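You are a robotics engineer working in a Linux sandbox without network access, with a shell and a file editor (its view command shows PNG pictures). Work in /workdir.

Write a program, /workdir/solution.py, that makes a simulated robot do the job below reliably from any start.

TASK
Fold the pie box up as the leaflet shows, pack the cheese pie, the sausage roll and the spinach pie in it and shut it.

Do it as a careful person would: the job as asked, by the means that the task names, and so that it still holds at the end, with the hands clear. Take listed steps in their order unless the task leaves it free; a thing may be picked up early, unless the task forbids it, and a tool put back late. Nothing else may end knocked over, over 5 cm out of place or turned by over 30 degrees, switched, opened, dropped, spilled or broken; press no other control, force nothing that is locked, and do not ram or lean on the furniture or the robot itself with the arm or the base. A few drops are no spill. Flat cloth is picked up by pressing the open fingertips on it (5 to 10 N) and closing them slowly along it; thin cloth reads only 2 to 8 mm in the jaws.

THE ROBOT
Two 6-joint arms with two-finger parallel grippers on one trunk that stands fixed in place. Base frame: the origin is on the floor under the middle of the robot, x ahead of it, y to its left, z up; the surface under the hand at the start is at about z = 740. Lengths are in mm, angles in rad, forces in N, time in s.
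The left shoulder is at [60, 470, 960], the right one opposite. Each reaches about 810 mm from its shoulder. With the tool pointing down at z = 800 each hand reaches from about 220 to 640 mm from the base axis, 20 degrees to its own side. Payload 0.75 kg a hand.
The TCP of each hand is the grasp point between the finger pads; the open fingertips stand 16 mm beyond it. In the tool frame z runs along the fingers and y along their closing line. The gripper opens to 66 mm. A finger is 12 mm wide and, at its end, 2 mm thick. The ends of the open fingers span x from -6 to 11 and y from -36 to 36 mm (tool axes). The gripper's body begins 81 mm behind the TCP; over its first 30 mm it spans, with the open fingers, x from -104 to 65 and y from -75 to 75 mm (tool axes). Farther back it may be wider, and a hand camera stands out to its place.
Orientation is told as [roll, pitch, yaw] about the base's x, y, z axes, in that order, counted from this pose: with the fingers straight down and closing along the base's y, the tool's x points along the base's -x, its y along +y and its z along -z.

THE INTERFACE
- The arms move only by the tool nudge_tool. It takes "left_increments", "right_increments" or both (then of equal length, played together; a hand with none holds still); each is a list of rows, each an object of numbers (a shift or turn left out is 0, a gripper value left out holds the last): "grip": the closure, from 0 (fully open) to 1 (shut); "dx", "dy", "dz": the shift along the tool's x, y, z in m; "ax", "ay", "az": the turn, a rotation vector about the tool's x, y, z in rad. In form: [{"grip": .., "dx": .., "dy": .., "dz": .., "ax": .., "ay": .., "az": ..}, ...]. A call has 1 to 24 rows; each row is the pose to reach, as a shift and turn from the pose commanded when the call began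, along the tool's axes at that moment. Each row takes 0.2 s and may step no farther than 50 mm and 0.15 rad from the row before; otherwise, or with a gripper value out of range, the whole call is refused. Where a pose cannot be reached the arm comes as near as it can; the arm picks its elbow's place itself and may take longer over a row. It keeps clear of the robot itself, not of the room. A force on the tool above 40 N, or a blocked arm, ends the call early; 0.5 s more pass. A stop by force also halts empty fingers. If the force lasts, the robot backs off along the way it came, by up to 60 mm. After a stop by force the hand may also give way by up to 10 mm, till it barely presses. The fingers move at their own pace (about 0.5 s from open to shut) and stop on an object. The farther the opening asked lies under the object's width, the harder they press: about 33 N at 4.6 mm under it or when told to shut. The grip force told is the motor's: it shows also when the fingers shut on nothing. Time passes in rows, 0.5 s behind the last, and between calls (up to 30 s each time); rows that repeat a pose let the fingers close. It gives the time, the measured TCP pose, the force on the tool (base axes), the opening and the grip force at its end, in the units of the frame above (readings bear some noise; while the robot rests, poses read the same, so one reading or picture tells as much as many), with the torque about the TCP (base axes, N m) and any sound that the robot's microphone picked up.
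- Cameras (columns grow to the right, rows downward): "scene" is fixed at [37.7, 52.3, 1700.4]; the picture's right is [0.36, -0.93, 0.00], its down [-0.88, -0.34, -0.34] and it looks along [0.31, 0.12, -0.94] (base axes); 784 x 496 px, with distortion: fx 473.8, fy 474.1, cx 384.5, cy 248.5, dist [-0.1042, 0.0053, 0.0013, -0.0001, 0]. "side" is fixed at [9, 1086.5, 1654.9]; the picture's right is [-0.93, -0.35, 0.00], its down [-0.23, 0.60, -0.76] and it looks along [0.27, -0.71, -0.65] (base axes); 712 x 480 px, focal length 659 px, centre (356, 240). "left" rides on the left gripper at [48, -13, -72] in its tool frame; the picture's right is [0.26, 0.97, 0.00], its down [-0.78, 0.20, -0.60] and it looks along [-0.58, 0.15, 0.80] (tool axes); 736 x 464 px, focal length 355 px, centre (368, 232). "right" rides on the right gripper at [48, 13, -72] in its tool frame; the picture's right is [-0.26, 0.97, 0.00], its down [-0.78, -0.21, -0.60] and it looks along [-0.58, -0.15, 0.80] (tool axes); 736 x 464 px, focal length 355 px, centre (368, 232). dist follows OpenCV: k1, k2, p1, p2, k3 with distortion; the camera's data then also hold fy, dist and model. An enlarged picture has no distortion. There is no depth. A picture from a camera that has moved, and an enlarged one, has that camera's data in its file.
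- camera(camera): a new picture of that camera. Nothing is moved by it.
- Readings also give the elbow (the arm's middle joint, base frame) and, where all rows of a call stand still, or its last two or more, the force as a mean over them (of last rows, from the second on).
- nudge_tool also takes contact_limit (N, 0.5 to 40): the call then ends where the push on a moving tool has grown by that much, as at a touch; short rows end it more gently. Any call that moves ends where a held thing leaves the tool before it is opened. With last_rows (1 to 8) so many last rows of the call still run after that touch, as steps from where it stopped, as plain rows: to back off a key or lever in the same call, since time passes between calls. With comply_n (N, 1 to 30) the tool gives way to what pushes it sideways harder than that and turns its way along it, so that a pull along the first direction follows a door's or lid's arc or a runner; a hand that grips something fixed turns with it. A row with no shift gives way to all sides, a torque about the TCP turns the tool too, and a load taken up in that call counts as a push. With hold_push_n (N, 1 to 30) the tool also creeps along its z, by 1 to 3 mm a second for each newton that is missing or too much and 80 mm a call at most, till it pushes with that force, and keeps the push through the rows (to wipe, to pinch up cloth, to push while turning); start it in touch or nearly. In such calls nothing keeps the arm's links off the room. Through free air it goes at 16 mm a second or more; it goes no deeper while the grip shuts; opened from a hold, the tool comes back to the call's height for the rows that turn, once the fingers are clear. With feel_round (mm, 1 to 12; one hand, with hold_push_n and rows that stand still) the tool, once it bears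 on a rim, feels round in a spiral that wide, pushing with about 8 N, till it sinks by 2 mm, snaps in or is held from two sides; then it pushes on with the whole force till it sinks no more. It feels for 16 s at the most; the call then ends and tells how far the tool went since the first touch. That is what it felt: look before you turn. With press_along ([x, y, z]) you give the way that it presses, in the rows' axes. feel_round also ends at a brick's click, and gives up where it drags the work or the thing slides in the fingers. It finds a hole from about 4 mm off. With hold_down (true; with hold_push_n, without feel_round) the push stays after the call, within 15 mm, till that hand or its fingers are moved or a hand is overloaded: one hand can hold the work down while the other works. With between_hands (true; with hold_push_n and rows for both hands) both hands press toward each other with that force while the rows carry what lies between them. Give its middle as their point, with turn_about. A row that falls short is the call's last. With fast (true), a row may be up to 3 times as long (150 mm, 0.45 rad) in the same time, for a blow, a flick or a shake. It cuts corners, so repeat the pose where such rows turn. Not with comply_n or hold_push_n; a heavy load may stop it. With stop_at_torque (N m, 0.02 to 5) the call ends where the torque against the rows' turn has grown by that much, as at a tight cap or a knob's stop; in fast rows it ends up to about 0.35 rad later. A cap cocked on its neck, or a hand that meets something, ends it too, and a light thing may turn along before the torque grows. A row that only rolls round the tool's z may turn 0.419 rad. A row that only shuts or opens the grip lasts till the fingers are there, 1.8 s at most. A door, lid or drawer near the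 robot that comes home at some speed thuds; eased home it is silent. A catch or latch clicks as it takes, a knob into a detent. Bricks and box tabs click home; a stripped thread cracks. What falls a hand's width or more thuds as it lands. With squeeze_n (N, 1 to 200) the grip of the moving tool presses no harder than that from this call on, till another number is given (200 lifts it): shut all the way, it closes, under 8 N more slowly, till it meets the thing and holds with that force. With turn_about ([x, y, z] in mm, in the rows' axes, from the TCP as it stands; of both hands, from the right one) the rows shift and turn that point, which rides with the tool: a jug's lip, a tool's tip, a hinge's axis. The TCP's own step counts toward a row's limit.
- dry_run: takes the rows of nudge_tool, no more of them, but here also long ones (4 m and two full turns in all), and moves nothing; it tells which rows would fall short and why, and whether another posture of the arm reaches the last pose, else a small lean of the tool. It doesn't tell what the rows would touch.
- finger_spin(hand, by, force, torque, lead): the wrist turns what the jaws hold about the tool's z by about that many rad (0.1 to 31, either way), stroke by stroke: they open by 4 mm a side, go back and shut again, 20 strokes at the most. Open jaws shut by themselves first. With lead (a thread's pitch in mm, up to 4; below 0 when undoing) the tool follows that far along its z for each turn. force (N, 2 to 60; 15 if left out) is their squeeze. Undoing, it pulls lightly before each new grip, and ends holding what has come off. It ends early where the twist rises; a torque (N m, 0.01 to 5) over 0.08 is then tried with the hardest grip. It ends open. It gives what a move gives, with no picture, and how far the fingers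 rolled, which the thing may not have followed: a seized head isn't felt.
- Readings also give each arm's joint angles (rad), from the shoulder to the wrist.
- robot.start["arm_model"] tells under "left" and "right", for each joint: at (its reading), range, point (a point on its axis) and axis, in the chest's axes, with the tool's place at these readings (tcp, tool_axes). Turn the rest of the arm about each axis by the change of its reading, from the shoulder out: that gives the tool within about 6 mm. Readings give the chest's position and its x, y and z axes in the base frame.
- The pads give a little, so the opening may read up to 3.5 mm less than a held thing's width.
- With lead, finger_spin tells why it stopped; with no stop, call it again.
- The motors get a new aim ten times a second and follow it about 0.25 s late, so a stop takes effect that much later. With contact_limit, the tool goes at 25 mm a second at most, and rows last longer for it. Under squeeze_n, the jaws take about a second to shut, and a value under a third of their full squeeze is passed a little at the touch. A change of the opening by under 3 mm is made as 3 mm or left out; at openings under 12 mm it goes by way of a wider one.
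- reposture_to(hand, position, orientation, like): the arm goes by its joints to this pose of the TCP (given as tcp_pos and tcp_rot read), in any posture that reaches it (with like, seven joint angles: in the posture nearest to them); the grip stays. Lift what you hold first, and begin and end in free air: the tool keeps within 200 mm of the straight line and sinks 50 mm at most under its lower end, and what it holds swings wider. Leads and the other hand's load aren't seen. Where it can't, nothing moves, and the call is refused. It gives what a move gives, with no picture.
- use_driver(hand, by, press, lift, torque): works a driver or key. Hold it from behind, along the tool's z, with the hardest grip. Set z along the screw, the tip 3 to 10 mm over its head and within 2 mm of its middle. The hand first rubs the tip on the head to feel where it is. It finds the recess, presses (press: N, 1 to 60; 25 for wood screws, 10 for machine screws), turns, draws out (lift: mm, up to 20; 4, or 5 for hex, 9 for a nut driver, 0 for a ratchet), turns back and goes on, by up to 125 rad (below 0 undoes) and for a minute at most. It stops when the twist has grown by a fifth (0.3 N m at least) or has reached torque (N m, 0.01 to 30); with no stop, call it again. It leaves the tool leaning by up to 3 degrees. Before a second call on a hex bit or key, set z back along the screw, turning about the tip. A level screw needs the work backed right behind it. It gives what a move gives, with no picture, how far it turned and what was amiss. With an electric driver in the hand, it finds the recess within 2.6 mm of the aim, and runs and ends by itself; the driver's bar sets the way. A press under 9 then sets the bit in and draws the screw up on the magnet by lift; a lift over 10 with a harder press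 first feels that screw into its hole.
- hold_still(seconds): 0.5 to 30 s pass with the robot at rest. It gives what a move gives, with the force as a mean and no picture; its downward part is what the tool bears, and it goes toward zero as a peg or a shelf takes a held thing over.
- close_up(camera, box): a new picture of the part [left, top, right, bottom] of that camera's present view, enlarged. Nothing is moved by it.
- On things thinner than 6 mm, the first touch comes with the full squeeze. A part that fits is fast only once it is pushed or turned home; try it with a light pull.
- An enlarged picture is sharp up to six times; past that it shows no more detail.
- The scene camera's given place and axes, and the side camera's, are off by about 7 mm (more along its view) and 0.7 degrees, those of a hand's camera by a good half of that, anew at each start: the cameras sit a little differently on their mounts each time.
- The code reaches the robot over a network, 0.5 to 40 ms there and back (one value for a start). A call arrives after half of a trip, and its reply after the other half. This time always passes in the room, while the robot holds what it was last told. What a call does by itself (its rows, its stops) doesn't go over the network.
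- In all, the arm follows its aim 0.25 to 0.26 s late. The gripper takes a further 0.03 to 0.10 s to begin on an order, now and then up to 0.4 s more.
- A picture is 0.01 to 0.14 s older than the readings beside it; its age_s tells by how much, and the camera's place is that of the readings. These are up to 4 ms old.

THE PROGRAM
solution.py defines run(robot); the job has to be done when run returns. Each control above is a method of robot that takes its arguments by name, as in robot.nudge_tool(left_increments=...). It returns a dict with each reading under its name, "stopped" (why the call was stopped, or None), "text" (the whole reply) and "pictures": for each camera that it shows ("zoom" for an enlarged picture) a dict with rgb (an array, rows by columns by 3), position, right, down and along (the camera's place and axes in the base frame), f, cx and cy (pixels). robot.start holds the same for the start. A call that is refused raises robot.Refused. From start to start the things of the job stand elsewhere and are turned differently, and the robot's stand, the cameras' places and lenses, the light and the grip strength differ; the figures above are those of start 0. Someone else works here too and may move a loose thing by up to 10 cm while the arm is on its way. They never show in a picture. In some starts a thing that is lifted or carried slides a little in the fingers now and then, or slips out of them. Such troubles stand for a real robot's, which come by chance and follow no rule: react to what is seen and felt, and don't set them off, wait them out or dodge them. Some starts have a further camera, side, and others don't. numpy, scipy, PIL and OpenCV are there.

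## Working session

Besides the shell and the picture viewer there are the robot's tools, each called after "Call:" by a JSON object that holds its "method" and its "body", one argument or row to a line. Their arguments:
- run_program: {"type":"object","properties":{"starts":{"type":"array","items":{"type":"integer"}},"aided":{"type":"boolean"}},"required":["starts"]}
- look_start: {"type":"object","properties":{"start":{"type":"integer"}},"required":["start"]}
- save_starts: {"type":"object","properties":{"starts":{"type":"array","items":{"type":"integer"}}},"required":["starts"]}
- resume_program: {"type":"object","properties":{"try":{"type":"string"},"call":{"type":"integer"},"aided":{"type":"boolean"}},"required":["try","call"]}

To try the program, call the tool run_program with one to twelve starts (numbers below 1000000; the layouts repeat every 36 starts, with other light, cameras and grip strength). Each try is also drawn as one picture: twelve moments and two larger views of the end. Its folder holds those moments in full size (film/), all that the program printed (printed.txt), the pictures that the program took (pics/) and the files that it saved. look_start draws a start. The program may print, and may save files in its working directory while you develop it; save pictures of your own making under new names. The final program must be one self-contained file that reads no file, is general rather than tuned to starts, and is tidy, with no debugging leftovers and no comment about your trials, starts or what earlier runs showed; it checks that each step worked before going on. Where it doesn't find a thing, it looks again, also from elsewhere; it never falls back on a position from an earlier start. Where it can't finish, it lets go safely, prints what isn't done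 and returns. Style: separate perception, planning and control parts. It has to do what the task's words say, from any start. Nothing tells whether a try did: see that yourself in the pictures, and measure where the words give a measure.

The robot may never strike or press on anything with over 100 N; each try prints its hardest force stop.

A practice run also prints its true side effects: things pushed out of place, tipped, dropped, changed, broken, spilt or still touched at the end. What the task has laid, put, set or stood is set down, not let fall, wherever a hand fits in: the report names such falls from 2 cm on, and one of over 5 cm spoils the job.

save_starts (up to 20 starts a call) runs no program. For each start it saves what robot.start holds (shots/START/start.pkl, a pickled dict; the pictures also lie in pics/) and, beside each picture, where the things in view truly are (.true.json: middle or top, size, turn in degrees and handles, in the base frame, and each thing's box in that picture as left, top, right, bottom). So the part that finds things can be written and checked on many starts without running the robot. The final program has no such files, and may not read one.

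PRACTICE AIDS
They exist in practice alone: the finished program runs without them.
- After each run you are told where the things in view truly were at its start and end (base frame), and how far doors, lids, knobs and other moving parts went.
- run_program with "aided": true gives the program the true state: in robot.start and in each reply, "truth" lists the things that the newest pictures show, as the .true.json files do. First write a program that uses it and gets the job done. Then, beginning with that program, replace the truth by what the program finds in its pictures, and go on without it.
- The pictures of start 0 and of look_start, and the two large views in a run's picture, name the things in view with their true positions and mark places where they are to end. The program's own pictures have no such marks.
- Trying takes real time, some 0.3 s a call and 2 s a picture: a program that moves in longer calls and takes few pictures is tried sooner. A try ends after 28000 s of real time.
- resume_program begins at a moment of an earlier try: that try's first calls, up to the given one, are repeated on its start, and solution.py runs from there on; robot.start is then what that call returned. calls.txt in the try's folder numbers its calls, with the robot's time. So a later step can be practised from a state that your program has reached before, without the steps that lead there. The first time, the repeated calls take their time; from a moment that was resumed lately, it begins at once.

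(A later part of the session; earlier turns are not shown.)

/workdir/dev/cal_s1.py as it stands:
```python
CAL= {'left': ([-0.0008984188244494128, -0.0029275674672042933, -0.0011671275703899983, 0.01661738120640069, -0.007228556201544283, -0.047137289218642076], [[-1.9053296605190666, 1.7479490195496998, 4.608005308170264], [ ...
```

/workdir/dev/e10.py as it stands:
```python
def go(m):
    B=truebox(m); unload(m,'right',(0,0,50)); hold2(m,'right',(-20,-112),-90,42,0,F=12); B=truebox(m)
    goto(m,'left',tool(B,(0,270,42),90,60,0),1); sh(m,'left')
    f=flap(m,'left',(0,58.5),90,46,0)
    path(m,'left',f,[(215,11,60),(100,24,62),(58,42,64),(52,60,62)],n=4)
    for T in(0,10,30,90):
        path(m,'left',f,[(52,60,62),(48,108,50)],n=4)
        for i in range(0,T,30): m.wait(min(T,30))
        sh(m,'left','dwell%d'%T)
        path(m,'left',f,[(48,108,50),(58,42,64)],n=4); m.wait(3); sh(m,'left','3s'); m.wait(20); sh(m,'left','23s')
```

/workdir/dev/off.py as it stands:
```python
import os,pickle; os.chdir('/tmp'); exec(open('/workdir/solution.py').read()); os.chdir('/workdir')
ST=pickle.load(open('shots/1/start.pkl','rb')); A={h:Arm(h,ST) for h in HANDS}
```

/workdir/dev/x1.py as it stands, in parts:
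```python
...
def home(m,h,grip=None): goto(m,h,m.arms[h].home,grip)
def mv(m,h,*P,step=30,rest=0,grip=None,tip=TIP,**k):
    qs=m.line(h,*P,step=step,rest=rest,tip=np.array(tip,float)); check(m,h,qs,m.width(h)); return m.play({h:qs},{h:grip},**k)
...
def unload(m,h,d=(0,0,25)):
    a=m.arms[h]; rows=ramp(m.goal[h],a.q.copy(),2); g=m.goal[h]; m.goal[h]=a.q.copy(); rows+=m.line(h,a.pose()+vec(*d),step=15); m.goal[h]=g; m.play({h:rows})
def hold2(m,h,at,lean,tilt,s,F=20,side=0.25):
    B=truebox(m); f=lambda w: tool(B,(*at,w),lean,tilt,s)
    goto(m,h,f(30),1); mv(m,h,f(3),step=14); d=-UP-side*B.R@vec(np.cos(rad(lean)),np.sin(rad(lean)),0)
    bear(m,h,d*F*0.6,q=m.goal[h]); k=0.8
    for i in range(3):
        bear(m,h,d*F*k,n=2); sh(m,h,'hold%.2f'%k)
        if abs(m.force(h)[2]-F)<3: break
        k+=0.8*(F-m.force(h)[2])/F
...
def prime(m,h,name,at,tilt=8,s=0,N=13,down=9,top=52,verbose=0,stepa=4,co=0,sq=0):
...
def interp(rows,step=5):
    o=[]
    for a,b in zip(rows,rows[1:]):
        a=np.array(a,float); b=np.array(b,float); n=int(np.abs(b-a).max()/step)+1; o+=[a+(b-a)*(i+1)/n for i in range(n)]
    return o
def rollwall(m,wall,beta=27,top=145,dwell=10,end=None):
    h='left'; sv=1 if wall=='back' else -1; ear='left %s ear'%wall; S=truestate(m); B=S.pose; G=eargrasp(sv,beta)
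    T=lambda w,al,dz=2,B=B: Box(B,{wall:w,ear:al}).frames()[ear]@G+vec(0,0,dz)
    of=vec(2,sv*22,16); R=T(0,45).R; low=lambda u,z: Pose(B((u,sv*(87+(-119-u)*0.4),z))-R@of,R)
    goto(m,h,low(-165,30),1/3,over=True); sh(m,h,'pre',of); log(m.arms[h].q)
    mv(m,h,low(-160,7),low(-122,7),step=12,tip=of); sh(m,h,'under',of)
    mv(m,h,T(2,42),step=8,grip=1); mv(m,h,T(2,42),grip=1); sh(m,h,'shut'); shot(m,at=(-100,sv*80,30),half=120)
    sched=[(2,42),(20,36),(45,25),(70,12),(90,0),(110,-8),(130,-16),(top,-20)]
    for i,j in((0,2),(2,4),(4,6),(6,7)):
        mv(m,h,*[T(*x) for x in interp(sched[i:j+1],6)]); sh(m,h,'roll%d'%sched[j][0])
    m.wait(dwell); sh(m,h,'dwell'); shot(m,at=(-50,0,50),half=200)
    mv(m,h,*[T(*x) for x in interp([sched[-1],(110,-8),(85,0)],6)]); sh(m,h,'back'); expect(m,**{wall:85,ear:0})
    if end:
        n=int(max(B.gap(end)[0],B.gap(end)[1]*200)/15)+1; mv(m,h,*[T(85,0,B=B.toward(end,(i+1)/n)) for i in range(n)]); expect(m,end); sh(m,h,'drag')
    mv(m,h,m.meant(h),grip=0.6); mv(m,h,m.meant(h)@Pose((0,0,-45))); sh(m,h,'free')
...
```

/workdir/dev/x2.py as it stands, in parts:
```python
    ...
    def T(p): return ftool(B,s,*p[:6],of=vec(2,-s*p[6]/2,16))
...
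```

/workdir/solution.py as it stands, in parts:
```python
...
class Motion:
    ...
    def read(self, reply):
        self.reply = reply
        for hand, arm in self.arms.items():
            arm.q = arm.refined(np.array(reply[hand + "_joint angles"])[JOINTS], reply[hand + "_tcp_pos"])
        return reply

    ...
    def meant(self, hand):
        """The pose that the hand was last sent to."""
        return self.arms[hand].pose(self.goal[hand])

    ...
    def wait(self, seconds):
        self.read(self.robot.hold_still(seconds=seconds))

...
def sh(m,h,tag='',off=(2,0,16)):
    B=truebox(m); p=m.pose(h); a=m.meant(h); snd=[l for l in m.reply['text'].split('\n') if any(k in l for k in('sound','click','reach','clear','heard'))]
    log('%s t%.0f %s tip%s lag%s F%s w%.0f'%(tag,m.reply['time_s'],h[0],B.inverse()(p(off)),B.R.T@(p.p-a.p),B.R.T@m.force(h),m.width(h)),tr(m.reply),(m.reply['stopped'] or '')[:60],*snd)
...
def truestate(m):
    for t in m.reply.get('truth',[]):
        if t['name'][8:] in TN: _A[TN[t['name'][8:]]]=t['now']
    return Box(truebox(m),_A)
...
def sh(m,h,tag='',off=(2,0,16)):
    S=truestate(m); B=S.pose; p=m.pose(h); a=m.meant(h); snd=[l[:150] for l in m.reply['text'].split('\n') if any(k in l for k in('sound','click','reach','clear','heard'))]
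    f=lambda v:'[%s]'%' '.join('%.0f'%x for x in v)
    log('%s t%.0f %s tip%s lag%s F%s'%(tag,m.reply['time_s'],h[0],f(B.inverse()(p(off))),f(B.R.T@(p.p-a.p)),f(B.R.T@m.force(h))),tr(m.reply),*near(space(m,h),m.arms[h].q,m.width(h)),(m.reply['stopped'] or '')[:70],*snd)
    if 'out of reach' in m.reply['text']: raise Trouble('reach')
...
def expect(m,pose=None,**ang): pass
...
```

Call:
{"method": "resume_program", "body": {
  "try": "runs/041_start1",
  "call": 111,
  "aided": true
}}

```text
start 1: the program ran to its end; ended at 313 s after 55 calls; force stops 0; side effects: pie box front is still touched; picture: runs/046_start1/film.png
truly, at the start (base frame, mm): pie box middle [371.0, 172.0, 741.0], turned -96.0 degrees; cheese pie middle [526.0, -306.0, 754.0], turned 54.0 degrees; pie box inside top [375.0, 171.0, 742.0], turned -96.0 degrees; sausage roll middle [455.0, -255.0, 755.0], turned 54.0 degrees; spinach pie middle [383.0, -203.0, 754.0], turned 54.0 degrees; pastry tray middle [455.0, -255.0, 744.0], turned 54.0 degrees; pie box front wall middle [281.0, 181.0, 741.0], turned to 0.0 degrees (shut 90.0, open 0.0); pie box right front ear middle [271.0, 67.0, 741.0], turned to -0.0 degrees (shut 90.0, open 0.0); pie box right outer wall middle [359.0, 49.0, 741.0], turned to -0.0 degrees (shut 90.0, open 0.0); pie box right wall top middle [356.0, 15.0, 741.0], turned to 0.0 degrees (shut 90.0, open 0.0); pie box back wall middle [461.0, 163.0, 741.0], turned to -0.0 degrees (shut 90.0, open 0.0); pie box right back ear middle [448.0, 49.0, 741.0], turned to 0.0 degrees (shut 90.0, open 0.0); pie box right inner wall middle [352.0, -18.0, 741.0], turned to 0.0 degrees (shut 90.0, open 0.0); pie box left front ear middle [294.0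, 294.0, 741.0], turned to -0.0 degrees (shut 90.0, open 0.0); pie box left outer wall middle [383.0, 294.0, 741.0], turned to -0.0 degrees (shut 90.0, open 0.0); pie box left back ear middle [471.0, 277.0, 741.0], turned to 0.0 degrees (shut 90.0, open 0.0)
truly, at the end (base frame, mm): pie box middle [364.0, 107.0, 757.0], turned -91.0 degrees; cheese pie middle [526.0, -306.0, 754.0], turned 54.0 degrees; pie box inside top [369.0, 107.0, 757.0], turned -91.0 degrees; sausage roll middle [455.0, -255.0, 755.0], turned 54.0 degrees; spinach pie middle [383.0, -203.0, 754.0], turned 54.0 degrees; pie box front wall middle [306.0, 105.0, 797.0], turned to 80.7 degrees (shut 90.0, open 0.0); pie box left front ear middle [307.0, 219.0, 804.0], turned to -2.4 degrees (shut 90.0, open 0.0); pie box right inner wall middle [375.0, -17.0, 828.0], turned to 49.9 degrees (shut 90.0, open 0.0); pie box left outer wall middle [366.0, 229.0, 766.0], turned to -0.1 degrees (shut 90.0, open 0.0); pie box right front ear middle [331.0, 15.0, 789.0], turned to 87.8 degrees (shut 90.0, open 0.0); pie box right wall top middle [370.0, -29.0, 797.0], turned to 19.4 degrees (shut 90.0, open 0.0); pie box right outer wall middle [366.0, -6.0, 773.0], turned to 50.3 degrees (shut 90.0, open 0.0); pie box left wall top middle [367.0, 264.0, 768.0], turned to 1.0 degrees (shut 90.0, open 0.0); pie box right back ear middle [414.0, 14.0, 780.0], turned to 87.7 degrees (shut 90.0, open 0.0); pie box back wall middle [438.0, 104.0, 775.0], turned to 68.3 degrees (shut 90.0, open 0.0); pie box left back ear middle [438.0, 218.0, 783.0], turned to 2.8 degrees (shut 90.0, open 0.0)
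truly, parts that move: pie box front wall turns from 90 (shut) to 0 (open) degrees: 0 at the start, 0 to 90.9 on the way, 80.7 at the end; pie box right front ear turns from 90 (shut) to 0 (open) degrees: -0 at the start, -1.2 to 148.7 on the way, 87.8 at the end; pie box right outer wall turns from 90 (shut) to 0 (open) degrees: -0 at the start, -0 to 92.8 on the way, 50.3 at the end; pie box right wall top turns from 90 (shut) to 0 (open) degrees: 0 at the start, 0 to 42.6 on the way, 19.4 at the end; pie box back wall turns from 90 (shut) to 0 (open) degrees: -0 at the start, -0 to 92 on the way, 68.3 at the end; pie box right back ear turns from 90 (shut) to 0 (open) degrees: 0 at the start, -1.1 to 149.6 on the way, 87.7 at the end; pie box right inner wall turns from 90 (shut) to 0 (open) degrees: 0 at the start, 0 to 94.7 on the way, 49.9 at the end; pie box left front ear turns from 90 (shut) to 0 (open) degrees: -0 at the start, -2.4 to -0 on the way, -2.4 at the end
```

```bash
cd /workdir && W=170 ./lg 50 3 520
```

```text
runs/046_start1
pinch t236 l tip[-38 -63 42] lag[-1 -2 -1] F[-1 -2 0] box(347,196,0,-106) BW=78 FW=84 front/-finger:0 
upright t237 l tip[-37 -58 42] lag[0 -2 -1] F[-0 -4 1] box(345,195,0,-107) BW=78 FW=89 front/+finger:0 
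carry t240 l tip[-37 -59 43] lag[-2 -1 -0] F[0 -4 2] box(387,160,43,-101) TILT17 BW=73 FW=90 LI=6 LT=8 front/-finger:0 
be[130,91,27,-22,52,-100,30] t247 r tip[131 92 27] lag[1 1 -1] F[7 -2 -0] box(387,157,44,-102) TILT17 BW=73 FW=89 LT=7 right_back_ear/-finger:0 
be[130,71,32,-22,52,-100,30] t248 r tip[130 74 33] lag[-1 3 1] F[-7 4 1] box(387,157,44,-102) TILT17 BW=84 FW=89 LT=7 RBE=11 right_back_ear/-finger:0 
be[124,47,38,-22,52,-100,30] t249 r tip[125 51 38] lag[-0 4 -1] F[-5 2 -1] box(387,157,45,-102) TILT17 BW=92 FW=90 RBE=29 right_back_ear/-finger:0 
    near right wing:13 mg 0.27
be[105,30,42,-22,52,-100,30] t250 r tip[108 35 42] lag[2 5 -1] F[7 -2 -2] box(387,157,45,-102) TILT17 BW=91 FW=90 RBE=64 right_back_ear/-finger:1 
    near right wing:4 mg 0.34
be[76,28,43,-28,50,-100,30] t252 r tip[79 29 43] lag[2 0 -1] F[7 -1 -2] box(387,157,43,-101) TILT17 BW=76 FW=89 LT=7 RBE=110 right_back_ear/-finger:2 
    near right wing:9 mg 0.25
be[54,43,38,-28,50,-100,30] t253 r tip[55 42 38] lag[1 -1 -1] F[9 -4 -2] box(388,157,43,-101) TILT17 BW=71 FW=89 RBE=149 right_back_ear/-finger:1 
dwell t261 r tip[65 43 27] lag[0 -0 -0] F[5 -2 -1] box(388,157,43,-101) TILT17 BW=69 FW=89 RBE=148 right_back_ear/-finger:0 
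[80,8,62,-28,50,-100,30] t263 r tip[79 8 63] lag[-1 -0 1] F[-8 3 1] box(388,156,43,-101) TILT17 BW=67 FW=89 LT=7 RBE=88 
[125,-15,85,-15,46,-95,0] t265 r tip[125 -16 82] lag[-0 -1 -3] F[-5 0 0] box(388,156,43,-102) TILT17 BW=67 FW=89 LT=7 RBE=88 
[140,-82,85,0,42,-95,0] t267 r tip[138 -81 85] lag[-2 1 0] F[-6 1 1] box(387,156,43,-102) TILT17 BW=67 FW=89 LBE=4 LT=7 RBE=88 
fe[130,-80,28,0,42,-95,0] t268 r tip[129 -80 31] lag[-1 -0 3] F[-1 0 2] box(387,156,43,-102) TILT17 BW=67 FW=89 LBE=4 LT=7 RBE=88 
fe[126,-38,28,0,42,-95,0] t270 r tip[125 -43 28] lag[-1 -5 -0] F[6 -4 -1] box(388,156,43,-101) TILT17 BW=67 FW=88 LBE=4 LT=7 RBE=88 RFE=33 right_front_ear/-finger:0 
fe[103,-19,28,0,44,-95,0] t271 r tip[104 -21 26] lag[1 -2 -2] F[7 -3 -2] box(389,156,43,-101) TILT17 BW=67 FW=88 LBE=4 LT=7 RBE=88 RFE=75 right_front_ear/-finger:1 
fe[75,-18,28,5,46,-95,0] t272 r tip[77 -17 27] lag[2 1 -1] F[8 -4 -2] box(388,156,43,-101) TILT17 BW=67 FW=88 LBE=4 LT=7 RBE=88 RFE=115 right_front_ear/-finger:2 
fe[55,-32,30,15,48,-95,0] t273 r tip[57 -31 30] lag[2 1 -0] F[9 -3 -2] box(388,156,43,-102) TILT17 BW=67 FW=88 LBE=4 LT=7 RBE=88 RFE=148 right_front_ear/-finger:0 
dwell t282 r tip[56 -31 31] lag[1 1 1] F[5 -2 -2] box(387,156,42,-102) TILT17 BW=67 FW=88 LBE=4 LT=7 RBE=88 RFE=148 right_front_ear/-finger:0 
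[78,-18,50,0,46,-95,0] t283 r tip[77 -18 52] lag[-1 0 2] F[-8 4 2] box(387,156,42,-102) TILT17 BW=67 FW=88 LT=6 RBE=88 RFE=116 right_front_ear/-finger:2 
[130,-25,80,-10,44,-95,0] t285 r tip[132 -23 81] lag[2 2 1] F[-5 2 1] box(387,155,42,-102) TILT17 BW=67 FW=88 LT=6 RBE=88 RFE=88 
carry t288 l tip[-35 -61 43] lag[-0 -2 -0] F[-0 -0 -2] box(363,93,32,-92) TILT12 BW=67 FW=87 LBE=5 LT=4 RBE=88 RFE=88 front/-finger:0 
up[255,-25,-42,10,44,-122,0] t292 r tip[255 -24 -41] lag[-0 1 1] F[0 0 2] box(364,93,32,-92) TILT12 BW=67 FW=87 LBE=5 LI=4 LT=4 RFE=88 
up[212,-25,-42,10,44,-122,0] t293 r tip[218 -21 -45] lag[6 4 -3] F[8 -2 1] box(366,96,30,-91) TILT11 BW=67 FW=87 LBE=4 LT=3 RFE=88 right_inner/-finger:1 
up[208,-25,-10,10,44,-122,0] t294 r tip[211 -22 -12] lag[3 3 -2] F[2 0 -3] box(365,95,29,-92) TILT11 BW=67 FW=86 LBE=4 LT=3 RBE=88 RFE=88 RI=10 RO=7 RT=10 right_inner/-fi
up[196,-25,18,10,44,-122,0] t296 r tip[198 -24 18] lag[2 1 -0] F[2 0 -3] box(365,95,29,-92) TILT11 BW=67 FW=86 LBE=4 LT=3 RBE=88 RFE=88 RI=15 RO=15 RT=17 right_inner/-fin
up[165,-25,42,10,44,-122,0] t297 r tip[167 -24 41] lag[2 1 -1] F[4 -3 -1] box(365,95,29,-92) TILT11 BW=67 FW=85 LBE=4 LT=3 RBE=88 RFE=88 RI=15 RO=19 RT=42 right_inner/-fi
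up[128,-25,52,10,44,-122,0] t298 r tip[130 -24 51] lag[2 1 -1] F[5 -4 -0] box(365,95,27,-92) TILT11 BW=67 FW=84 RBE=88 RFE=88 RI=5 RO=61 RT=24 right_outer/-finger:4 right
up[98,-22,55,10,44,-122,0] t300 r tip[100 -21 56] lag[2 0 1] F[5 -4 1] box(365,96,26,-92) TILT11 BW=67 FW=84 RBE=88 RFE=89 RI=3 RO=88 RT=21 right_outer/-finger:2 right_to
over[95,-20,98,0,46,-100,55] t302 r tip[95 -18 98] lag[0 2 -0] F[-5 3 0] box(366,96,26,-91) TILT11 BW=67 FW=84 RBE=88 RFE=88 RI=4 RO=82 RT=22 right_inner/-finger:5 
over[55,-18,98,-20,40,-90,66] t303 r tip[57 -16 96] lag[1 1 -2] F[7 -3 -1] box(366,96,27,-91) TILT11 BW=67 FW=83 RBE=95 RFE=91 RI=12 RO=90 RT=39 right_inner/-finger:0 
over[42,-15,70,-40,24,-90,66] t304 r tip[42 -18 71] lag[-1 -3 1] F[7 -4 -1] box(366,96,27,-91) TILT11 BW=67 FW=83 RBE=95 RFE=93 RI=46 RO=90 RT=36 right_inner/-finger:0 
    near mg 0.10
down[48,-12,42,-60,15,-90,52] t306 r tip[46 -16 47] lag[-2 -4 4] F[8 -4 0] box(363,97,19,-92) TILT11 BW=67 FW=79 RBE=92 RFE=90 RI=77 RO=90 RT=23 right_outer/+finger:5 rig
    near mg 0.02
down[70,-10,25,-75,12,-90,25] t307 r tip[67 -12 34] lag[-2 -2 9] F[10 -6 4] box(363,102,13,-92) TILT13 BW=67 FW=76 RBE=92 RFE=92 RI=94 RO=90 RT=11 right_outer/+finger:2 r
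squeeze t309 r tip[85 -11 32] lag[-3 -3 10] F[1 -1 4] box(362,103,15,-92) TILT10 BW=67 FW=79 RBE=88 RFE=89 RI=80 RO=88 RT=21 right_front_ear/+finger:-2 right_outer/+finge
0.0 : 0.0
right_finger_force: 2.0
right_joint angles: [1.127, 1.082, 0.0, 0.559, -0.279, 1.641, -2.04]
right_elbow: [184.9, -205.0, 1047.8]
right joints allow a turn about the tool's z of: [5.061, -0.873]
chest position: [-0.1, -0.1, 960.0]
chest axes: [[1.0, 0.0, 0.0], [0.0, 1.0, 0.0], [0.0, 0.0, 1.0]]
off t311 r tip[92 -19 97] lag[-0 1 2] F[-9 4 1] box(364,107,16,-91) TILT10 BW=68 FW=80 RBE=87 RFE=87 RI=49 RO=50 RT=19 right_inner/+finger:0 
 t313 r tip[92 -19 96] lag[-0 1 1] F[-9 4 3] box(364,107,16,-91) TILT10 BW=68 FW=80 RBE=87 RFE=87 RI=49 RO=50 RT=19 right_inner/+finger:0 
```

View /workdir/pics/m.png

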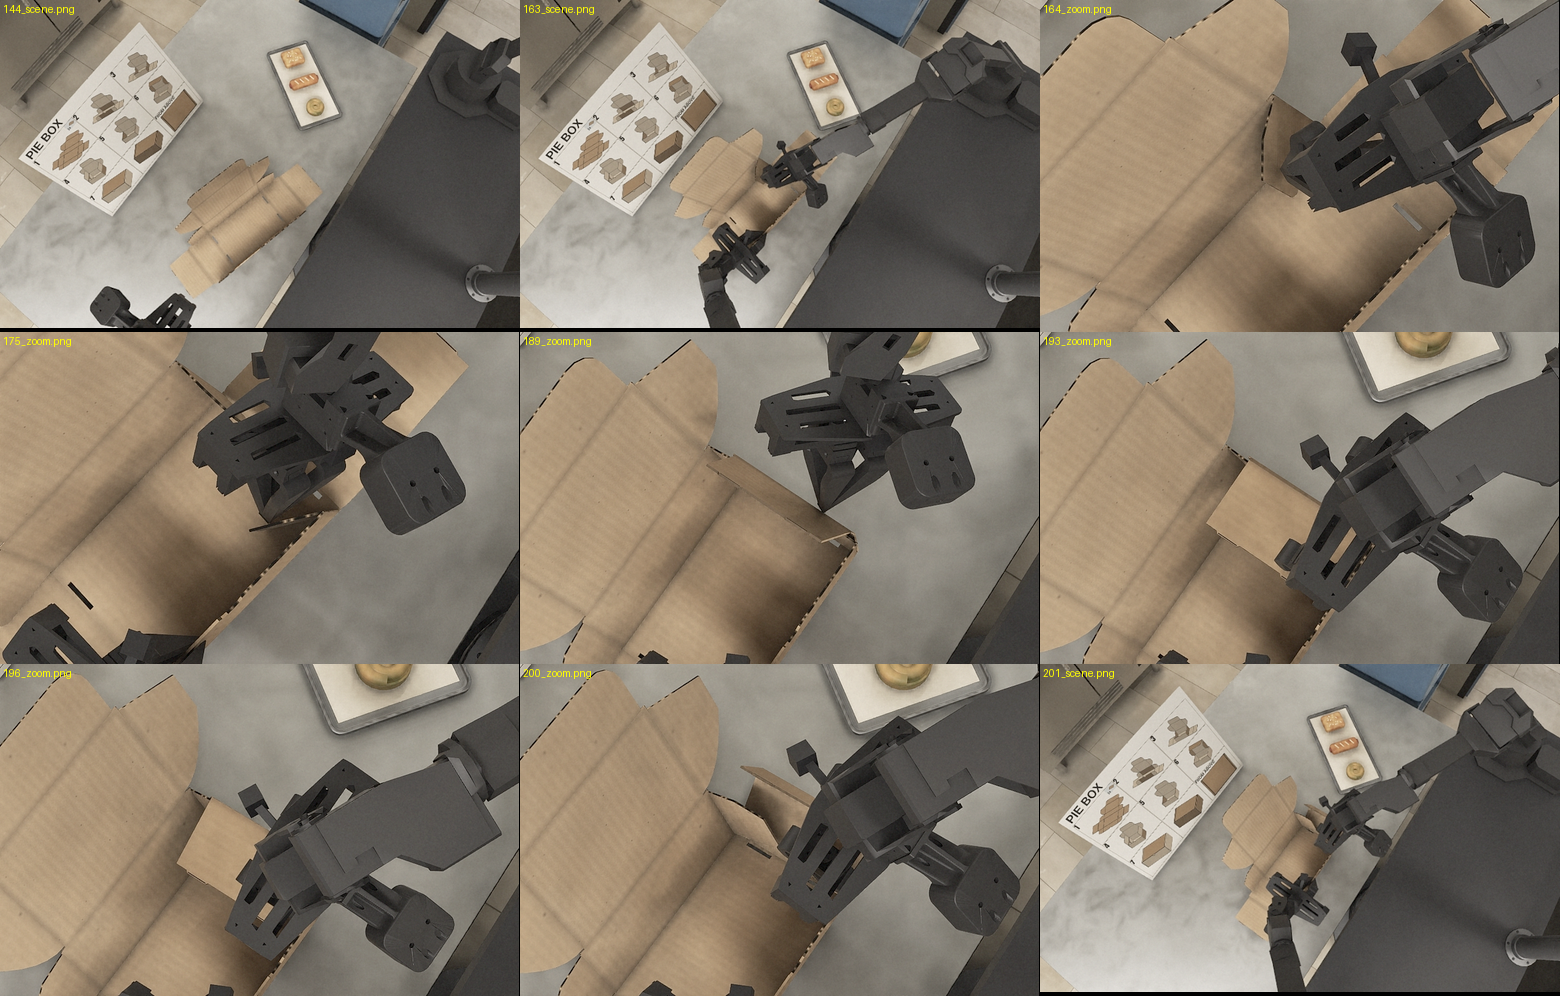

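```bash
cd /workdir
grep -n "" dev/e10.py | head -12; python3 - <<'E'
s=open('/workdir/dev/x1.py').read()
s=s.replace("(110,-8),(130,-16),(top,-20)]","(110,-10),(135,-22),(top,-32)]")
s=s.replace("    if end:\n","    if test: test(T)\n    if end:\n").replace("dwell=10,end=None):","dwell=10,end=None,test=None):")
open('/workdir/dev/x1.py','w').write(s)
E
cat > dev/e14.py <<'E'
def go(m):
    hold2(m,'right',(115,88),0,32,0,F=22)
    prime(m,'left','left back ear',85,N=9,down=9,co=0.35,stepa=5,top=60,tilt=7,s=180); expect(m,left_back_ear=22)
    unload(m,'right',(0,-20,50)); home(m,'right')
    def test(T):
        h='left'; w0=85
        for w,wait in((95,30),(75,10),(95,10),(60,10),(95,10),(110,10)):
            mv(m,h,*[T(*x) for x in interp([(w0,0),(w,0)],6)],grip=1); sh(m,h,'held%d'%w); mv(m,h,m.meant(h),rest=3,grip=0.2); sh(m,h,' open')
            m.wait(wait); sh(m,h,' later'); w0=truestate(m).angles['back']; mv(m,h,T(w0,0)); mv(m,h,T(w0,0),grip=1)
    rollwall(m,'back',top=162,test=test)
E
grep -n "prime\|hold2" runs/040_start1/solution.py 2>/dev/null | tail -3; ls runs/040_start1
```

```text
1:def go(m):
2:    B=truebox(m); unload(m,'right',(0,0,50)); hold2(m,'right',(-20,-112),-90,42,0,F=12); B=truebox(m)
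3:    goto(m,'left',tool(B,(0,270,42),90,60,0),1); sh(m,'left')
4:    f=flap(m,'left',(0,58.5),90,46,0)
5:    path(m,'left',f,[(215,11,60),(100,24,62),(58,42,64),(52,60,62)],n=4)
6:    for T in(0,10,30,90):
7:        path(m,'left',f,[(52,60,62),(48,108,50)],n=4)
8:        for i in range(0,T,30): m.wait(min(T,30))
9:        sh(m,'left','dwell%d'%T)
10:        path(m,'left',f,[(48,108,50),(58,42,64)],n=4); m.wait(3); sh(m,'left','3s'); m.wait(20); sh(m,'left','23s')
821:def prime(m,h,name,at,tilt=8,s=0,N=13,down=9,top=52,verbose=0,stepa=4,co=0,sq=0):
876:    hold2(m,'right',(115,88),0,32,0,F=22)
877:    prime(m,'left','left back ear',85,N=9,down=9,co=0.35,stepa=5,top=60,tilt=7); expect(m,left_back_ear=22)
calls.txt
film
film.png
log.txt
pics
printed.txt
solution.py
```

```bash
cd /workdir && sed -i 's/tilt=7,s=180)/tilt=7)/' dev/e14.py && ./mk dev/cal_s1.py dev/x1.py dev/x2.py dev/e14.py && N=30 python3 dev/fake.py | cut -c1-170 | grep -E "roll|TROU|dwell"
```

```text
roll45 t47 l tip[-118 70 36] lag[-1 1 3] F[0 0 0] box(371,172,-1,-96) LBE=22 
roll90 t50 l tip[-120 58 28] lag[-1 -0 -3] F[0 0 0] box(371,172,-1,-96) LBE=22 left_back_ear/+finger:3 
roll135 t52 l tip[-116 46 34] lag[1 -1 3] F[0 0 0] box(371,172,-1,-96) LBE=22 
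roll162 t53 l tip[-114 35 29] lag[1 -1 2] F[0 0 0] box(371,172,-1,-96) LBE=22 
dwell t63 l tip[-114 35 29] lag[1 -1 2] F[0 0 0] box(371,172,-1,-96) LBE=22 
TROUBLE would hit (1.91015625, 'camera', 'table') at [461.7 295.5 775.5]
```

Call:
{"method": "resume_program", "body": {
  "try": "runs/016_start1",
  "call": 31,
  "aided": true
}}

```text
start 1: the program ran to its end; ended at 209 s after 49 calls; force stops 0; side effects: pie box left back ear is still touched; picture: runs/047_start1/film.png
truly, at the start (base frame, mm): pie box middle [371.0, 172.0, 741.0], turned -96.0 degrees; cheese pie middle [526.0, -306.0, 754.0], turned 54.0 degrees; pie box inside top [375.0, 171.0, 742.0], turned -96.0 degrees; sausage roll middle [455.0, -255.0, 755.0], turned 54.0 degrees; spinach pie middle [383.0, -203.0, 754.0], turned 54.0 degrees; pastry tray middle [455.0, -255.0, 744.0], turned 54.0 degrees; pie box front wall middle [281.0, 181.0, 741.0], turned to 0.0 degrees (shut 90.0, open 0.0); pie box right front ear middle [271.0, 67.0, 741.0], turned to -0.0 degrees (shut 90.0, open 0.0); pie box right outer wall middle [359.0, 49.0, 741.0], turned to -0.0 degrees (shut 90.0, open 0.0); pie box right wall top middle [356.0, 15.0, 741.0], turned to 0.0 degrees (shut 90.0, open 0.0); pie box back wall middle [461.0, 163.0, 741.0], turned to -0.0 degrees (shut 90.0, open 0.0); pie box right back ear middle [448.0, 49.0, 741.0], turned to 0.0 degrees (shut 90.0, open 0.0); pie box right inner wall middle [352.0, -18.0, 741.0], turned to 0.0 degrees (shut 90.0, open 0.0); pie box left front ear middle [294.0, 294.0, 741.0], turned to -0.0 degrees (shut 90.0, open 0.0); pie box left outer wall middle [383.0, 294.0, 741.0], turned to -0.0 degrees (shut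 90.0, open 0.0); pie box left back ear middle [471.0, 277.0, 741.0], turned to 0.0 degrees (shut 90.0, open 0.0)
truly, at the end (base frame, mm): pie box middle [369.0, 171.0, 741.0], turned -95.0 degrees; cheese pie middle [526.0, -306.0, 754.0], turned 54.0 degrees; pie box inside top [373.0, 171.0, 742.0], turned -95.0 degrees; sausage roll middle [455.0, -255.0, 755.0], turned 54.0 degrees; spinach pie middle [383.0, -203.0, 754.0], turned 54.0 degrees; pie box left back ear middle [439.0, 279.0, 771.0], turned to 0.7 degrees (shut 90.0, open 0.0); pie box left outer wall middle [380.0, 294.0, 741.0], turned to 0.3 degrees (shut 90.0, open 0.0); pie box left wall top middle [384.0, 328.0, 741.0], turned to 0.9 degrees (shut 90.0, open 0.0); pie box left inner wall middle [387.0, 361.0, 743.0], turned to 1.0 degrees (shut 90.0, open 0.0); pie box left lid wing middle [443.0, 271.0, 864.0], turned to 0.5 degrees (shut 90.0, open 0.0); pie box back wall middle [429.0, 165.0, 773.0], turned to 86.6 degrees (shut 90.0, open 0.0); pie box left front ear middle [291.0, 294.0, 742.0], turned to 1.1 degrees (shut 90.0, open 0.0); pie box lid middle [433.0, 165.0, 862.0], turned to 0.8 degrees (shut 90.0, open 0.0); pie box front wall middle [279.0, 180.0, 741.0], turned to 0.6 degrees (shut 90.0, open 0.0); pie box tuck flap middle [437.0, 165.0, 948.0], turned to 0.0 degrees (shut 90.0, open 0.0); pie box right back ear middle [421.0, 52.0, 771.0], turned to -8.1 degrees (shut 90.0, open 0.0)
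truly, parts that move: pie box front wall turns from 90 (shut) to 0 (open) degrees: 0 at the start, 0 to 2.7 on the way, 0.6 at the end; pie box right front ear turns from 90 (shut) to 0 (open) degrees: -0 at the start, -0 to -0 on the way, 0 at the end; pie box right outer wall turns from 90 (shut) to 0 (open) degrees: -0 at the start, -0 to 0.1 on the way, 0.1 at the end; pie box right wall top turns from 90 (shut) to 0 (open) degrees: 0 at the start, 0 to 0 on the way, -0 at the end; pie box back wall turns from 90 (shut) to 0 (open) degrees: -0 at the start, -0 to 148.1 on the way, 86.6 at the end; pie box right back ear turns from 90 (shut) to 0 (open) degrees: 0 at the start, -21.4 to 0.2 on the way, -8.1 at the end; pie box right inner wall turns from 90 (shut) to 0 (open) degrees: 0 at the start, 0 to 0 on the way, -0 at the end; pie box left front ear turns from 90 (shut) to 0 (open) degrees: -0 at the start, -0 to 1.2 on the way, 1.1 at the end
```

```bash
cd /workdir && W=150 ./lg 34 2 600
```

```text
runs/047_start1
hold0.80 t85 r tip[116 85 5] lag[-8 20 34] F[2 2 20] box(372,174,0,-95) 
down t90.7 ang 0.0  r8.4 side3.5 n0.7  F r-1 side4 n9 w65.9 g0 tilt7 [372. 174.] 
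slid t92.4 ang 0.0  r8.1 side3.8 n0.7  F r13 side-8 n14 w65.9 g0 tilt7 [372. 174.] 
edge t93.8 ang -0.2  r-1.5 side0.3 n0.9  F r8 side0 n4 w65.9 g0 tilt7 [372. 173.] 
up t97.1 ang 58.0  r-0.8 side0.8 n1.6  F r9 side-3 n-3 w65.9 g1 tilt-13 [371. 173.] 
off t98.5 ang 25.5  r12.1 side0.5 n44.8  F r-3 side4 n0 w65.9 g0 tilt-13 [371. 173.] 
flip [ 0.1 -0.3  2.  -1.2 -0.3  0.6] 111.0
pre t116 l tip[-165 104 28] lag[-0 -2 -2] F[1 -7 1] box(371,173,0,-95) LBE=25 
[ 0.1  1.   1.1 -2.5 -1.6  2.8]
under t118 l tip[-122 89 6] lag[0 0 -1] F[-0 8 -3] box(371,173,0,-95) LBE=25 left_back_ear/+finger:2 
shut t120 l tip[-109 87 24] lag[1 -0 -0] F[0 7 0] box(370,174,0,-95) LBE=42 left_back_ear/+finger:0 
roll45 t122 l tip[-114 71 32] lag[0 -0 -0] F[-0 5 -3] box(370,175,0,-95) BW=43 LBE=25 left_back_ear/+finger:0 
roll90 t125 l tip[-117 59 32] lag[0 0 1] F[0 -3 3] box(369,176,0,-96) BW=88 left_back_ear/-finger:0 
roll135 t127 l tip[-115 47 31] lag[0 1 -1] F[-1 3 -2] box(371,175,0,-95) BW=134 LBE=-21 left_back_ear/-finger:0 
roll162 t128 l tip[-115 42 33] lag[-2 4 5] F[-1 5 4] box(369,174,3,-95) TILT3 BW=145 LBE=-23 RBE=-7 left_back_ear/-finger:-2 
dwell t139 l tip[-115 41 32] lag[-0 2 5] F[0 2 2] box(364,174,4,-97) TILT2 BW=148 LBE=-26 RBE=-21 left_back_ear/-finger:0 
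back t142 l tip[-121 57 33] lag[1 2 2] F[0 -2 6] box(365,177,24,-101) TILT10 BW=87 LBE=6 LT=5 RBE=-8 left_back_ear/-finger:0 left_inner/camera:2 
held95 t143 l tip[-121 53 33] lag[1 3 2] F[-1 3 2] box(363,178,22,-102) TILT9 BW=96 LBE=6 LT=6 RBE=-8 left_back_ear/-finger:0 left_inner/camera:2 
 open t145 l tip[-119 52 32] lag[0 2 1] F[-0 2 -3] box(363,181,0,-102) BW=87 LBE=3 RBE=-8 
 later t176 l tip[-119 51 33] lag[0 0 1] F[-0 1 -1] box(363,181,0,-102) BW=87 LBE=3 RBE=-8 
held75 t178 l tip[-120 66 29] lag[-1 -1 -2] F[0 -4 2] box(370,173,0,-95) BW=75 RBE=-8 left_back_ear/-finger:0 
 open t180 l tip[-121 65 29] lag[-1 -1 -2] F[0 -1 0] box(370,172,0,-95) BW=75 RBE=-8 
 later t191 l tip[-121 66 29] lag[-1 -1 -2] F[-1 -1 0] box(370,172,0,-95) BW=75 RBE=-8 
held95 t194 l tip[-120 56 31] lag[1 -1 -0] F[0 4 -4] box(369,171,1,-95) TILT1 BW=93 RBE=-8 left_back_ear/-finger:0 
 open t196 l tip[-120 57 31] lag[1 -2 -0] F[-0 -1 0] box(368,171,0,-95) BW=86 RBE=-8 
 later t207 l tip[-120 57 31] lag[1 -1 -0] F[-0 -1 0] box(368,171,0,-95) BW=86 RBE=-8 
TROUBLE would hit (1.9102783203125, 'camera', 'table') at [459.5 298.1 775.5]
```

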